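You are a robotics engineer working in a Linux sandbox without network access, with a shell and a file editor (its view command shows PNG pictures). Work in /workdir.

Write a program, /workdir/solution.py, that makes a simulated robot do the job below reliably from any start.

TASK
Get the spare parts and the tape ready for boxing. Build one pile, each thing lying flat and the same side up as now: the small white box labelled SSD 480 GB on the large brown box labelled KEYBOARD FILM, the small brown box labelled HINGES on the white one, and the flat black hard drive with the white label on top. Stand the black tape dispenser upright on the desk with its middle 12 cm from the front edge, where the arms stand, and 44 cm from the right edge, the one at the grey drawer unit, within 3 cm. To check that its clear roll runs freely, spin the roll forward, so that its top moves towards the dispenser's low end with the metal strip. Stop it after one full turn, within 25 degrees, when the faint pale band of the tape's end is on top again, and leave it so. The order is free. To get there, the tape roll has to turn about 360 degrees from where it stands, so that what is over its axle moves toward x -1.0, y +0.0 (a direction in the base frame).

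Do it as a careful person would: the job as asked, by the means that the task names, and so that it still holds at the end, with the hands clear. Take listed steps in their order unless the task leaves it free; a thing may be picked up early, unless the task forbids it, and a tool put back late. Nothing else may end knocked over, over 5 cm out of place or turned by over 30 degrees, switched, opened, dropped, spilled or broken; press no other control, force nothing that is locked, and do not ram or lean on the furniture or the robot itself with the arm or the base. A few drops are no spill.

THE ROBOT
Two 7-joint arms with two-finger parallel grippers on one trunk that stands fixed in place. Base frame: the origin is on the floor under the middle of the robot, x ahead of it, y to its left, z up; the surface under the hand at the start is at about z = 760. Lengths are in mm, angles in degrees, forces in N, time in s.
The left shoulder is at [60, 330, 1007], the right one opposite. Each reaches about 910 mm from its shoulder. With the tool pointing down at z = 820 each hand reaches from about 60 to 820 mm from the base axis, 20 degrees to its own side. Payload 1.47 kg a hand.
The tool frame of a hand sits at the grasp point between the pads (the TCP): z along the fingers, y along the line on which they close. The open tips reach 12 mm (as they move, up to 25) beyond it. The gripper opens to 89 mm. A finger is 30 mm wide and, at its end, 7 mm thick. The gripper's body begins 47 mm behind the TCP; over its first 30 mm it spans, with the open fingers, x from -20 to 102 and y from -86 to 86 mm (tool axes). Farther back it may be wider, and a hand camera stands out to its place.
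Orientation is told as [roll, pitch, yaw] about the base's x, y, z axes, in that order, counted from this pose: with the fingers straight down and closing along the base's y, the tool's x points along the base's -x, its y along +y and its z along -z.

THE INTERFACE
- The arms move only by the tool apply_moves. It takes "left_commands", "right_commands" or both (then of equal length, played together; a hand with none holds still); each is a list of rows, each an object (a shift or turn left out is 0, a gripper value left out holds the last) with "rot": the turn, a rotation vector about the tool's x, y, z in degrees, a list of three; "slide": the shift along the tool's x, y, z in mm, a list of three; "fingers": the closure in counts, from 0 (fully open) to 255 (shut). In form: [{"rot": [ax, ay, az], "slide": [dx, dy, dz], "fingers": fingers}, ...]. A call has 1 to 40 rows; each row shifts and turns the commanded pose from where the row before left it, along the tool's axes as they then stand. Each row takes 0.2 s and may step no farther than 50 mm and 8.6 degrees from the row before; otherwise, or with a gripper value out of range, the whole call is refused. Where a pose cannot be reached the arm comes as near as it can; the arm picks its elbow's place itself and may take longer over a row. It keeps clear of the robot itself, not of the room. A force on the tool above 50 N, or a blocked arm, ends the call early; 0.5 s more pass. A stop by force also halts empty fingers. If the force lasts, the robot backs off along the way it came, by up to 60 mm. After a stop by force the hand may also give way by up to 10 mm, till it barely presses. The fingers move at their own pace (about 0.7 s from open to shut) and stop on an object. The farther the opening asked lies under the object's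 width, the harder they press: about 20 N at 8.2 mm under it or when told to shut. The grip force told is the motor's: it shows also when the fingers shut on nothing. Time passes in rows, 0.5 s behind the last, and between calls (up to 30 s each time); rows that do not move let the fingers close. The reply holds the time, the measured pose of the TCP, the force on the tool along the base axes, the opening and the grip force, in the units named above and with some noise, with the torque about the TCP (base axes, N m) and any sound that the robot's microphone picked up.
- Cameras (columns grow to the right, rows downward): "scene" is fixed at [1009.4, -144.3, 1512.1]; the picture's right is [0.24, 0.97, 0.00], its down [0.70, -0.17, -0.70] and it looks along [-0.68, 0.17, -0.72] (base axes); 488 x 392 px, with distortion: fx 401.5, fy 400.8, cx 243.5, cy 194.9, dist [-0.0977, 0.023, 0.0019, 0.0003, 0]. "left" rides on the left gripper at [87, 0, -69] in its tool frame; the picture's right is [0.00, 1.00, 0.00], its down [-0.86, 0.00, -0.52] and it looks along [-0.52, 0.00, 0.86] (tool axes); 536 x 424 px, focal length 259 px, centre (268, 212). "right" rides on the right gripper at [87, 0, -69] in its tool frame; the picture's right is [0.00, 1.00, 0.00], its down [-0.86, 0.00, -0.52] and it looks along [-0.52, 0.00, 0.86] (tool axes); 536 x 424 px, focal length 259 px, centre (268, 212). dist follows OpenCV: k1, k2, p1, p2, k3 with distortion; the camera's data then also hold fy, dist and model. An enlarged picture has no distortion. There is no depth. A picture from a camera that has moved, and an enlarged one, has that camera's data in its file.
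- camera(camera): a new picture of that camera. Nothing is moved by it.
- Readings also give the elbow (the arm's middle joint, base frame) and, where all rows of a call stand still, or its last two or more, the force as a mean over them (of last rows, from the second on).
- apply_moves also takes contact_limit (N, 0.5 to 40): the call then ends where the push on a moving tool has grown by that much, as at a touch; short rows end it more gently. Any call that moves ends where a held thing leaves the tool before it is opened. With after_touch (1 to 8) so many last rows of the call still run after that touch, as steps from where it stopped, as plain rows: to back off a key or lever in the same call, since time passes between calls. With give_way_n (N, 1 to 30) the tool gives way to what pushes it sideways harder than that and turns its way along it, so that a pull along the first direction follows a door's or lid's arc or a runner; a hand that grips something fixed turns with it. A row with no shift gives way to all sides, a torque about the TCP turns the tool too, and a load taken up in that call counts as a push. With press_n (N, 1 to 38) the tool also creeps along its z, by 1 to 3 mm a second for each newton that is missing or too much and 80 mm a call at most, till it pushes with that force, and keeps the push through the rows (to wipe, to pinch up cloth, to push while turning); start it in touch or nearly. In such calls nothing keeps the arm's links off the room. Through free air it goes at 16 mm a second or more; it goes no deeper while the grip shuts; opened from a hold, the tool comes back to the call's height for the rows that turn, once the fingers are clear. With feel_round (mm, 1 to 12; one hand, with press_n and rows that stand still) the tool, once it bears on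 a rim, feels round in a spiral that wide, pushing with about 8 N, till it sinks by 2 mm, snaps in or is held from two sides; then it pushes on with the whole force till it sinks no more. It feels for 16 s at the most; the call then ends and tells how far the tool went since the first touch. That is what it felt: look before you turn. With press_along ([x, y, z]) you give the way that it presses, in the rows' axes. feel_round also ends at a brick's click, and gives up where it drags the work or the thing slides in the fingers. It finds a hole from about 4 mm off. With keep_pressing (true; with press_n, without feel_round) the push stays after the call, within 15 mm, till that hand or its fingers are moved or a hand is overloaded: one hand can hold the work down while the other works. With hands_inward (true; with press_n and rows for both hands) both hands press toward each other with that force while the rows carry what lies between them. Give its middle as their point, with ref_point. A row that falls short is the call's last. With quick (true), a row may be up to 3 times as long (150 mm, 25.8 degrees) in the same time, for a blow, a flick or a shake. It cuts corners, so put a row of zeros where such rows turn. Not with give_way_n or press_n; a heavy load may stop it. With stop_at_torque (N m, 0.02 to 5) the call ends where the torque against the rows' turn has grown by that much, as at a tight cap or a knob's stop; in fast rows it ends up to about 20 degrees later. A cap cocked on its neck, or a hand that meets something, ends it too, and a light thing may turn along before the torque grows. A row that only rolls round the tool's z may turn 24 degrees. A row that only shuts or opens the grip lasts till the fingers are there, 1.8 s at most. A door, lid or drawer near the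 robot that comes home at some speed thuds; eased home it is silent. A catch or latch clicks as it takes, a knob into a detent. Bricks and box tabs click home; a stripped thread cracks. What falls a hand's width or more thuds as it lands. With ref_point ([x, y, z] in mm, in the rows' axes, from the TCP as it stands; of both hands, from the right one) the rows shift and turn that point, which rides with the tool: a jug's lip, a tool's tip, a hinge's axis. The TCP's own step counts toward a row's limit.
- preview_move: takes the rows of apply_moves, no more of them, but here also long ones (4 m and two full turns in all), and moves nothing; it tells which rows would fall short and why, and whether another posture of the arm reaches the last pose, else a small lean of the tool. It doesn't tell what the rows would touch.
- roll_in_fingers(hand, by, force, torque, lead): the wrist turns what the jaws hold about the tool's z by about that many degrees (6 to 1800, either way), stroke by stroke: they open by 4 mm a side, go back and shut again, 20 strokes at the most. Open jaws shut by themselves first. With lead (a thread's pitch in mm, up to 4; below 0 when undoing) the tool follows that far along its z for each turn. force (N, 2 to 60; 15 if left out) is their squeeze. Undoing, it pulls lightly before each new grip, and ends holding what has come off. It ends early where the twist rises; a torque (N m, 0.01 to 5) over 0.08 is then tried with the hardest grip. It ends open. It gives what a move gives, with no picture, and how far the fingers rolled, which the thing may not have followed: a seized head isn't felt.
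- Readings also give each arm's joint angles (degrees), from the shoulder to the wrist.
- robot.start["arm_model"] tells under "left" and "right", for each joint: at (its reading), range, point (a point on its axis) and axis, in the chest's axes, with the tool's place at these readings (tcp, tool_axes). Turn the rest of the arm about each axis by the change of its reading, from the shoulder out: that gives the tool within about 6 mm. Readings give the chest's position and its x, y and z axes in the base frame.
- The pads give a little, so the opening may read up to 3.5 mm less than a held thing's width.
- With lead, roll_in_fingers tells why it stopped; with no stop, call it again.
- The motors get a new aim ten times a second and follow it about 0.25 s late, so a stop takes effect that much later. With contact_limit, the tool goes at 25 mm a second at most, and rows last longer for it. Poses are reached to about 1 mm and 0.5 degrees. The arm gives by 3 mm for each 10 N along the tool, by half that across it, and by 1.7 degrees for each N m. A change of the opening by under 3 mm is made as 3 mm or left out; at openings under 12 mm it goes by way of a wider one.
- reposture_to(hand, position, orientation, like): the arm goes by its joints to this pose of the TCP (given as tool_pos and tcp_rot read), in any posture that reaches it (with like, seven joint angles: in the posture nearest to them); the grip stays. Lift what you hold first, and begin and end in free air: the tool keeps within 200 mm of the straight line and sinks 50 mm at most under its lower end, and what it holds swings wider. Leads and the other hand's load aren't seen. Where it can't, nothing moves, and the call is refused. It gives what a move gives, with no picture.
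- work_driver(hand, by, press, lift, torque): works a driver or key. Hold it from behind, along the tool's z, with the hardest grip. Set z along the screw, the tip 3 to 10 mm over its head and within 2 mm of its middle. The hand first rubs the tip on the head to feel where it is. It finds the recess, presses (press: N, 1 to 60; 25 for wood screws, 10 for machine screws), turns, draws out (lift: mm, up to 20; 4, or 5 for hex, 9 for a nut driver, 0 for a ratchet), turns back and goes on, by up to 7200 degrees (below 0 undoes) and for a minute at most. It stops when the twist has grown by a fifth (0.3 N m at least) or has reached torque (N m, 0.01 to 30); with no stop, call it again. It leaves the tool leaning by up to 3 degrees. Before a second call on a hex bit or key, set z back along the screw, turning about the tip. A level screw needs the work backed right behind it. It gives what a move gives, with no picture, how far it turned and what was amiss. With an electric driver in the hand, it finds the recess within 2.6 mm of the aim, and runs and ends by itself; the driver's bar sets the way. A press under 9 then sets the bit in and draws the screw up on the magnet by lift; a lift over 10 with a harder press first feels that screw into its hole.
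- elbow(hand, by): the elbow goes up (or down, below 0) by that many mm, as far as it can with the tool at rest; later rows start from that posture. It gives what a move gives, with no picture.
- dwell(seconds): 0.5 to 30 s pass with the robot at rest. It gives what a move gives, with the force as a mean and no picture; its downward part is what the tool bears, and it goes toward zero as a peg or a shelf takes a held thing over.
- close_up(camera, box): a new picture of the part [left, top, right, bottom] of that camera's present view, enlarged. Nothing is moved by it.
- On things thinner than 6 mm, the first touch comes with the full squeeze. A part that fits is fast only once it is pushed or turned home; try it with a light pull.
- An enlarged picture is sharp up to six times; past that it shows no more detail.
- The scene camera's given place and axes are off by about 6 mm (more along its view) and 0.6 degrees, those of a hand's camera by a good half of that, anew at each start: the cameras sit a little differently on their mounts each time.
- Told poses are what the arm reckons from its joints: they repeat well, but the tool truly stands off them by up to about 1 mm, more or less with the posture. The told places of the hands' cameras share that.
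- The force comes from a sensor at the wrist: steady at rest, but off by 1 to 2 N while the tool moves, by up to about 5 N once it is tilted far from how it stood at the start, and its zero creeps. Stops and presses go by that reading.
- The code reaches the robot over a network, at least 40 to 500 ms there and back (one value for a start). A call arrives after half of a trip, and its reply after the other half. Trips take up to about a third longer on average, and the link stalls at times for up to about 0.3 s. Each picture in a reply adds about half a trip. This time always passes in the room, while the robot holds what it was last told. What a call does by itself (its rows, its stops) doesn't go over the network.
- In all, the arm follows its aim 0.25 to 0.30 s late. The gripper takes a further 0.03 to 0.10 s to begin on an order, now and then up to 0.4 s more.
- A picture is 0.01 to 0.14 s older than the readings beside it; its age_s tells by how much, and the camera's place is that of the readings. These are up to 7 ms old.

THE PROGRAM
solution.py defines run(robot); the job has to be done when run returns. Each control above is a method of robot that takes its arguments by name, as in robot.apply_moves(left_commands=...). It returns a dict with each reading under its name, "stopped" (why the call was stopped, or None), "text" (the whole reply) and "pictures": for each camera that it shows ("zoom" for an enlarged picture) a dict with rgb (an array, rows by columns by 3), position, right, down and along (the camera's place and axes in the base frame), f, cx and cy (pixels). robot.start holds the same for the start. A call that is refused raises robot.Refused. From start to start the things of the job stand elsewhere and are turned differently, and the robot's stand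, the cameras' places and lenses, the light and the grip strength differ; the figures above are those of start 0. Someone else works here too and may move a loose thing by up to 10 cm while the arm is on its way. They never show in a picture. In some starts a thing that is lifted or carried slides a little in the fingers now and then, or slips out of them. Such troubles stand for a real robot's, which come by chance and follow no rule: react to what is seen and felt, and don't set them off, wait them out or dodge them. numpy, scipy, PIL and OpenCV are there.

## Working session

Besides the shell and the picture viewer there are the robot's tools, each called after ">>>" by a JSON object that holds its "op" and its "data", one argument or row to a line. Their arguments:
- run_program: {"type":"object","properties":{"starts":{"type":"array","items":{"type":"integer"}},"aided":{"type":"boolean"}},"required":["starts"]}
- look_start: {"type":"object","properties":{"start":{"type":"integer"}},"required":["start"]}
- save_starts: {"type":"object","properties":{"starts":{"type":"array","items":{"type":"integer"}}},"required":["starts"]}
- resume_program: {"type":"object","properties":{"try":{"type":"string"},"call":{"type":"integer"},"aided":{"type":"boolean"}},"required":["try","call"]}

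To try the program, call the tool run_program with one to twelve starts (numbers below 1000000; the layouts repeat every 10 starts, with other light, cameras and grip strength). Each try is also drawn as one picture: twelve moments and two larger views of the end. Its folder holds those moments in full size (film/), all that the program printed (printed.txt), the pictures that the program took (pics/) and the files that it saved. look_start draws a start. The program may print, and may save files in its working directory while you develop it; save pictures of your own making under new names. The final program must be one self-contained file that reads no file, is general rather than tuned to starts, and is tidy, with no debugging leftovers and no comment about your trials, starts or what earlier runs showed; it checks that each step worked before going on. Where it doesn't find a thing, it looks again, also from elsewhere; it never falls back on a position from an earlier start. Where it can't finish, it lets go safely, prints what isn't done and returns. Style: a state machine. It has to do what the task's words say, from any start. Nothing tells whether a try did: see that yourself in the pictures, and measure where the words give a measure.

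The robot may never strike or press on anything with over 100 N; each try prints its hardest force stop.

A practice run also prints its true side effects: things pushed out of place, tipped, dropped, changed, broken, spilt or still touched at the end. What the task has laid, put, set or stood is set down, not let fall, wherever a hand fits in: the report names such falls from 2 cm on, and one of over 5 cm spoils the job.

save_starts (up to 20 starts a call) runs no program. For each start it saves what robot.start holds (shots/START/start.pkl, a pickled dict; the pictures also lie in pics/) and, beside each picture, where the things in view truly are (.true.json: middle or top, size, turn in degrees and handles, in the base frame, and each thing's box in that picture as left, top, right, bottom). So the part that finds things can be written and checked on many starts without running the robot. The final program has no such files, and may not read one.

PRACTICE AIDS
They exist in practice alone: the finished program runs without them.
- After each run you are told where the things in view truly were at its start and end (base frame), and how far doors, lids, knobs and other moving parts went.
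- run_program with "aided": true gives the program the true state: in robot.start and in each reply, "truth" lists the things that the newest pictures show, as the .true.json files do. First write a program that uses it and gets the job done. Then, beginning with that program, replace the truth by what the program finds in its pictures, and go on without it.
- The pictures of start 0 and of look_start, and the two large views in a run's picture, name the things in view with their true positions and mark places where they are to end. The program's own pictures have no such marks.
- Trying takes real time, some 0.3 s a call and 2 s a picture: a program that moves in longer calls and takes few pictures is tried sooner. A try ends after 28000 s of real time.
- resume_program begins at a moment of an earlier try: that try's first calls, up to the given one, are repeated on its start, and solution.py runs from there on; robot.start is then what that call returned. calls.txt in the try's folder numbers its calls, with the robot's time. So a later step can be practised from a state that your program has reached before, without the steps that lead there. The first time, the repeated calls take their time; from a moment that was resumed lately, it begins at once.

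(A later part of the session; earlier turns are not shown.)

View /tmp/ends.png

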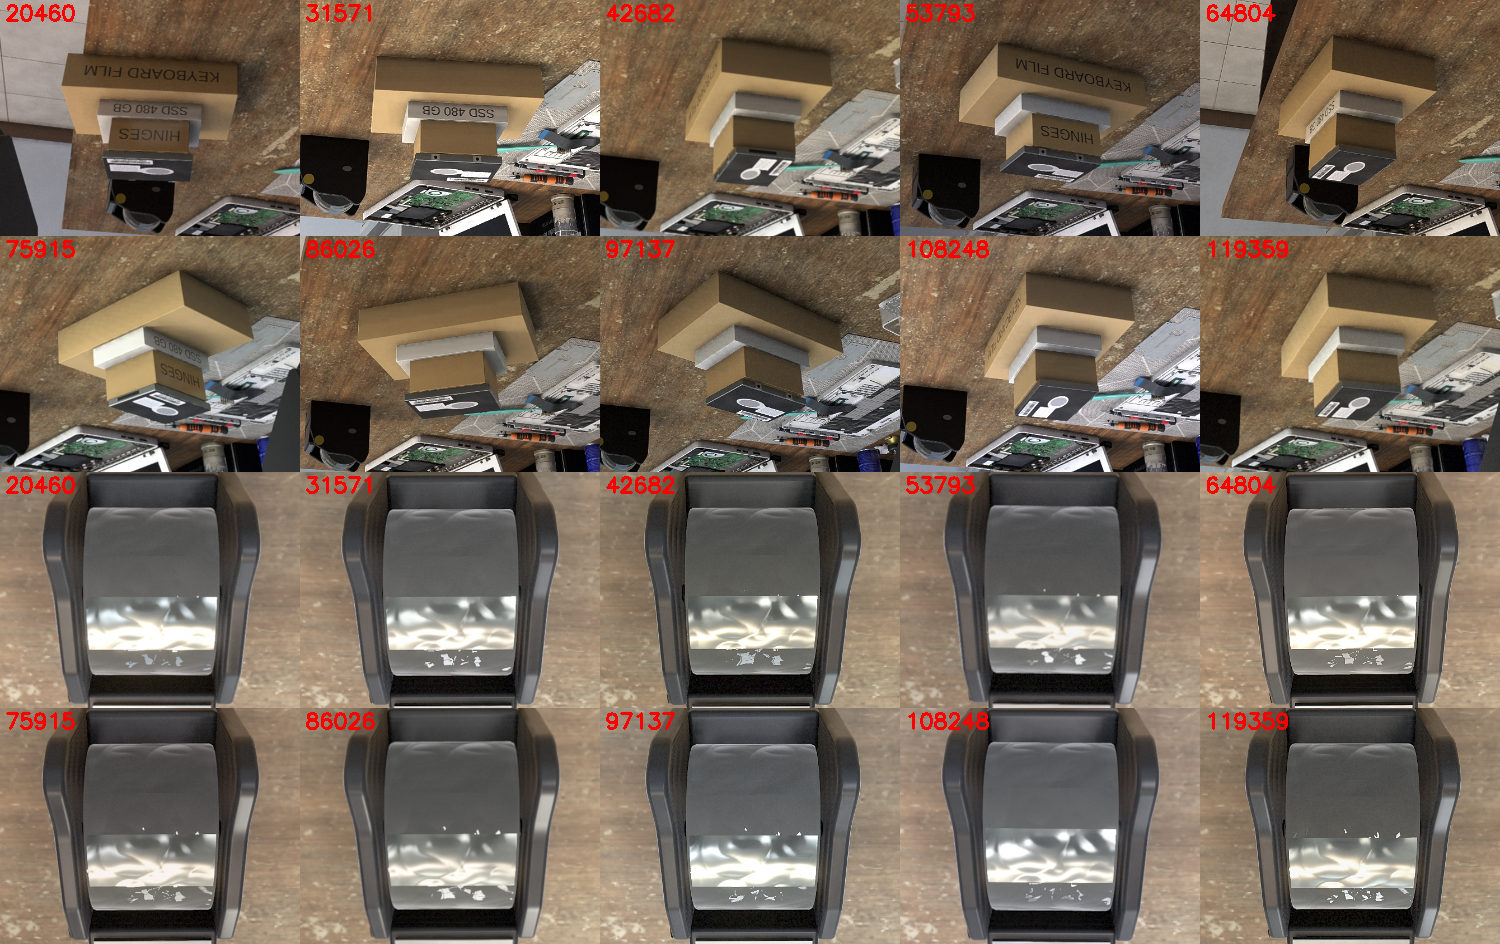

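View /workdir/runs/027_start108248/film.png

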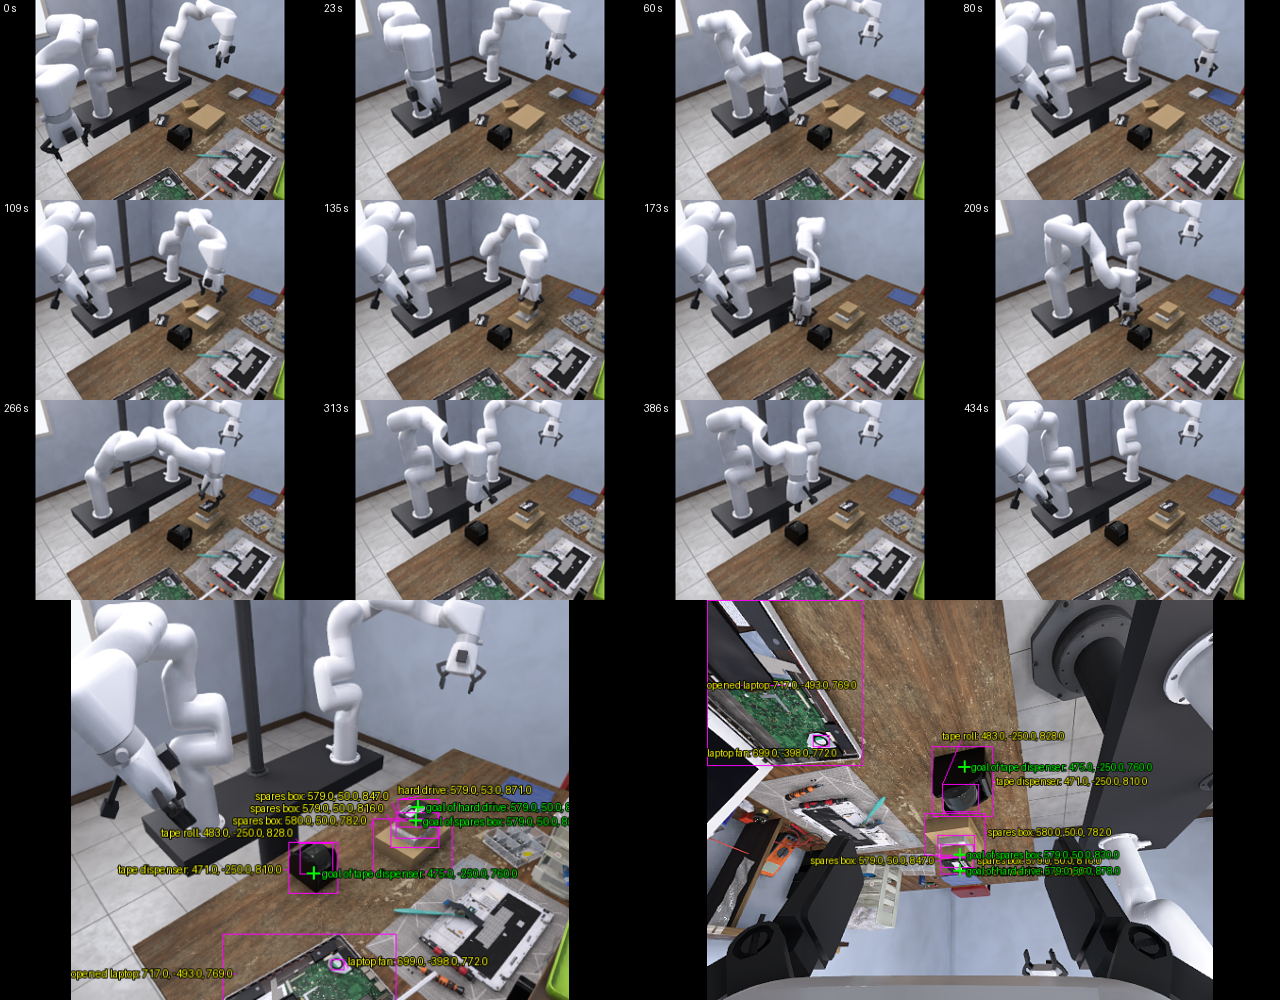

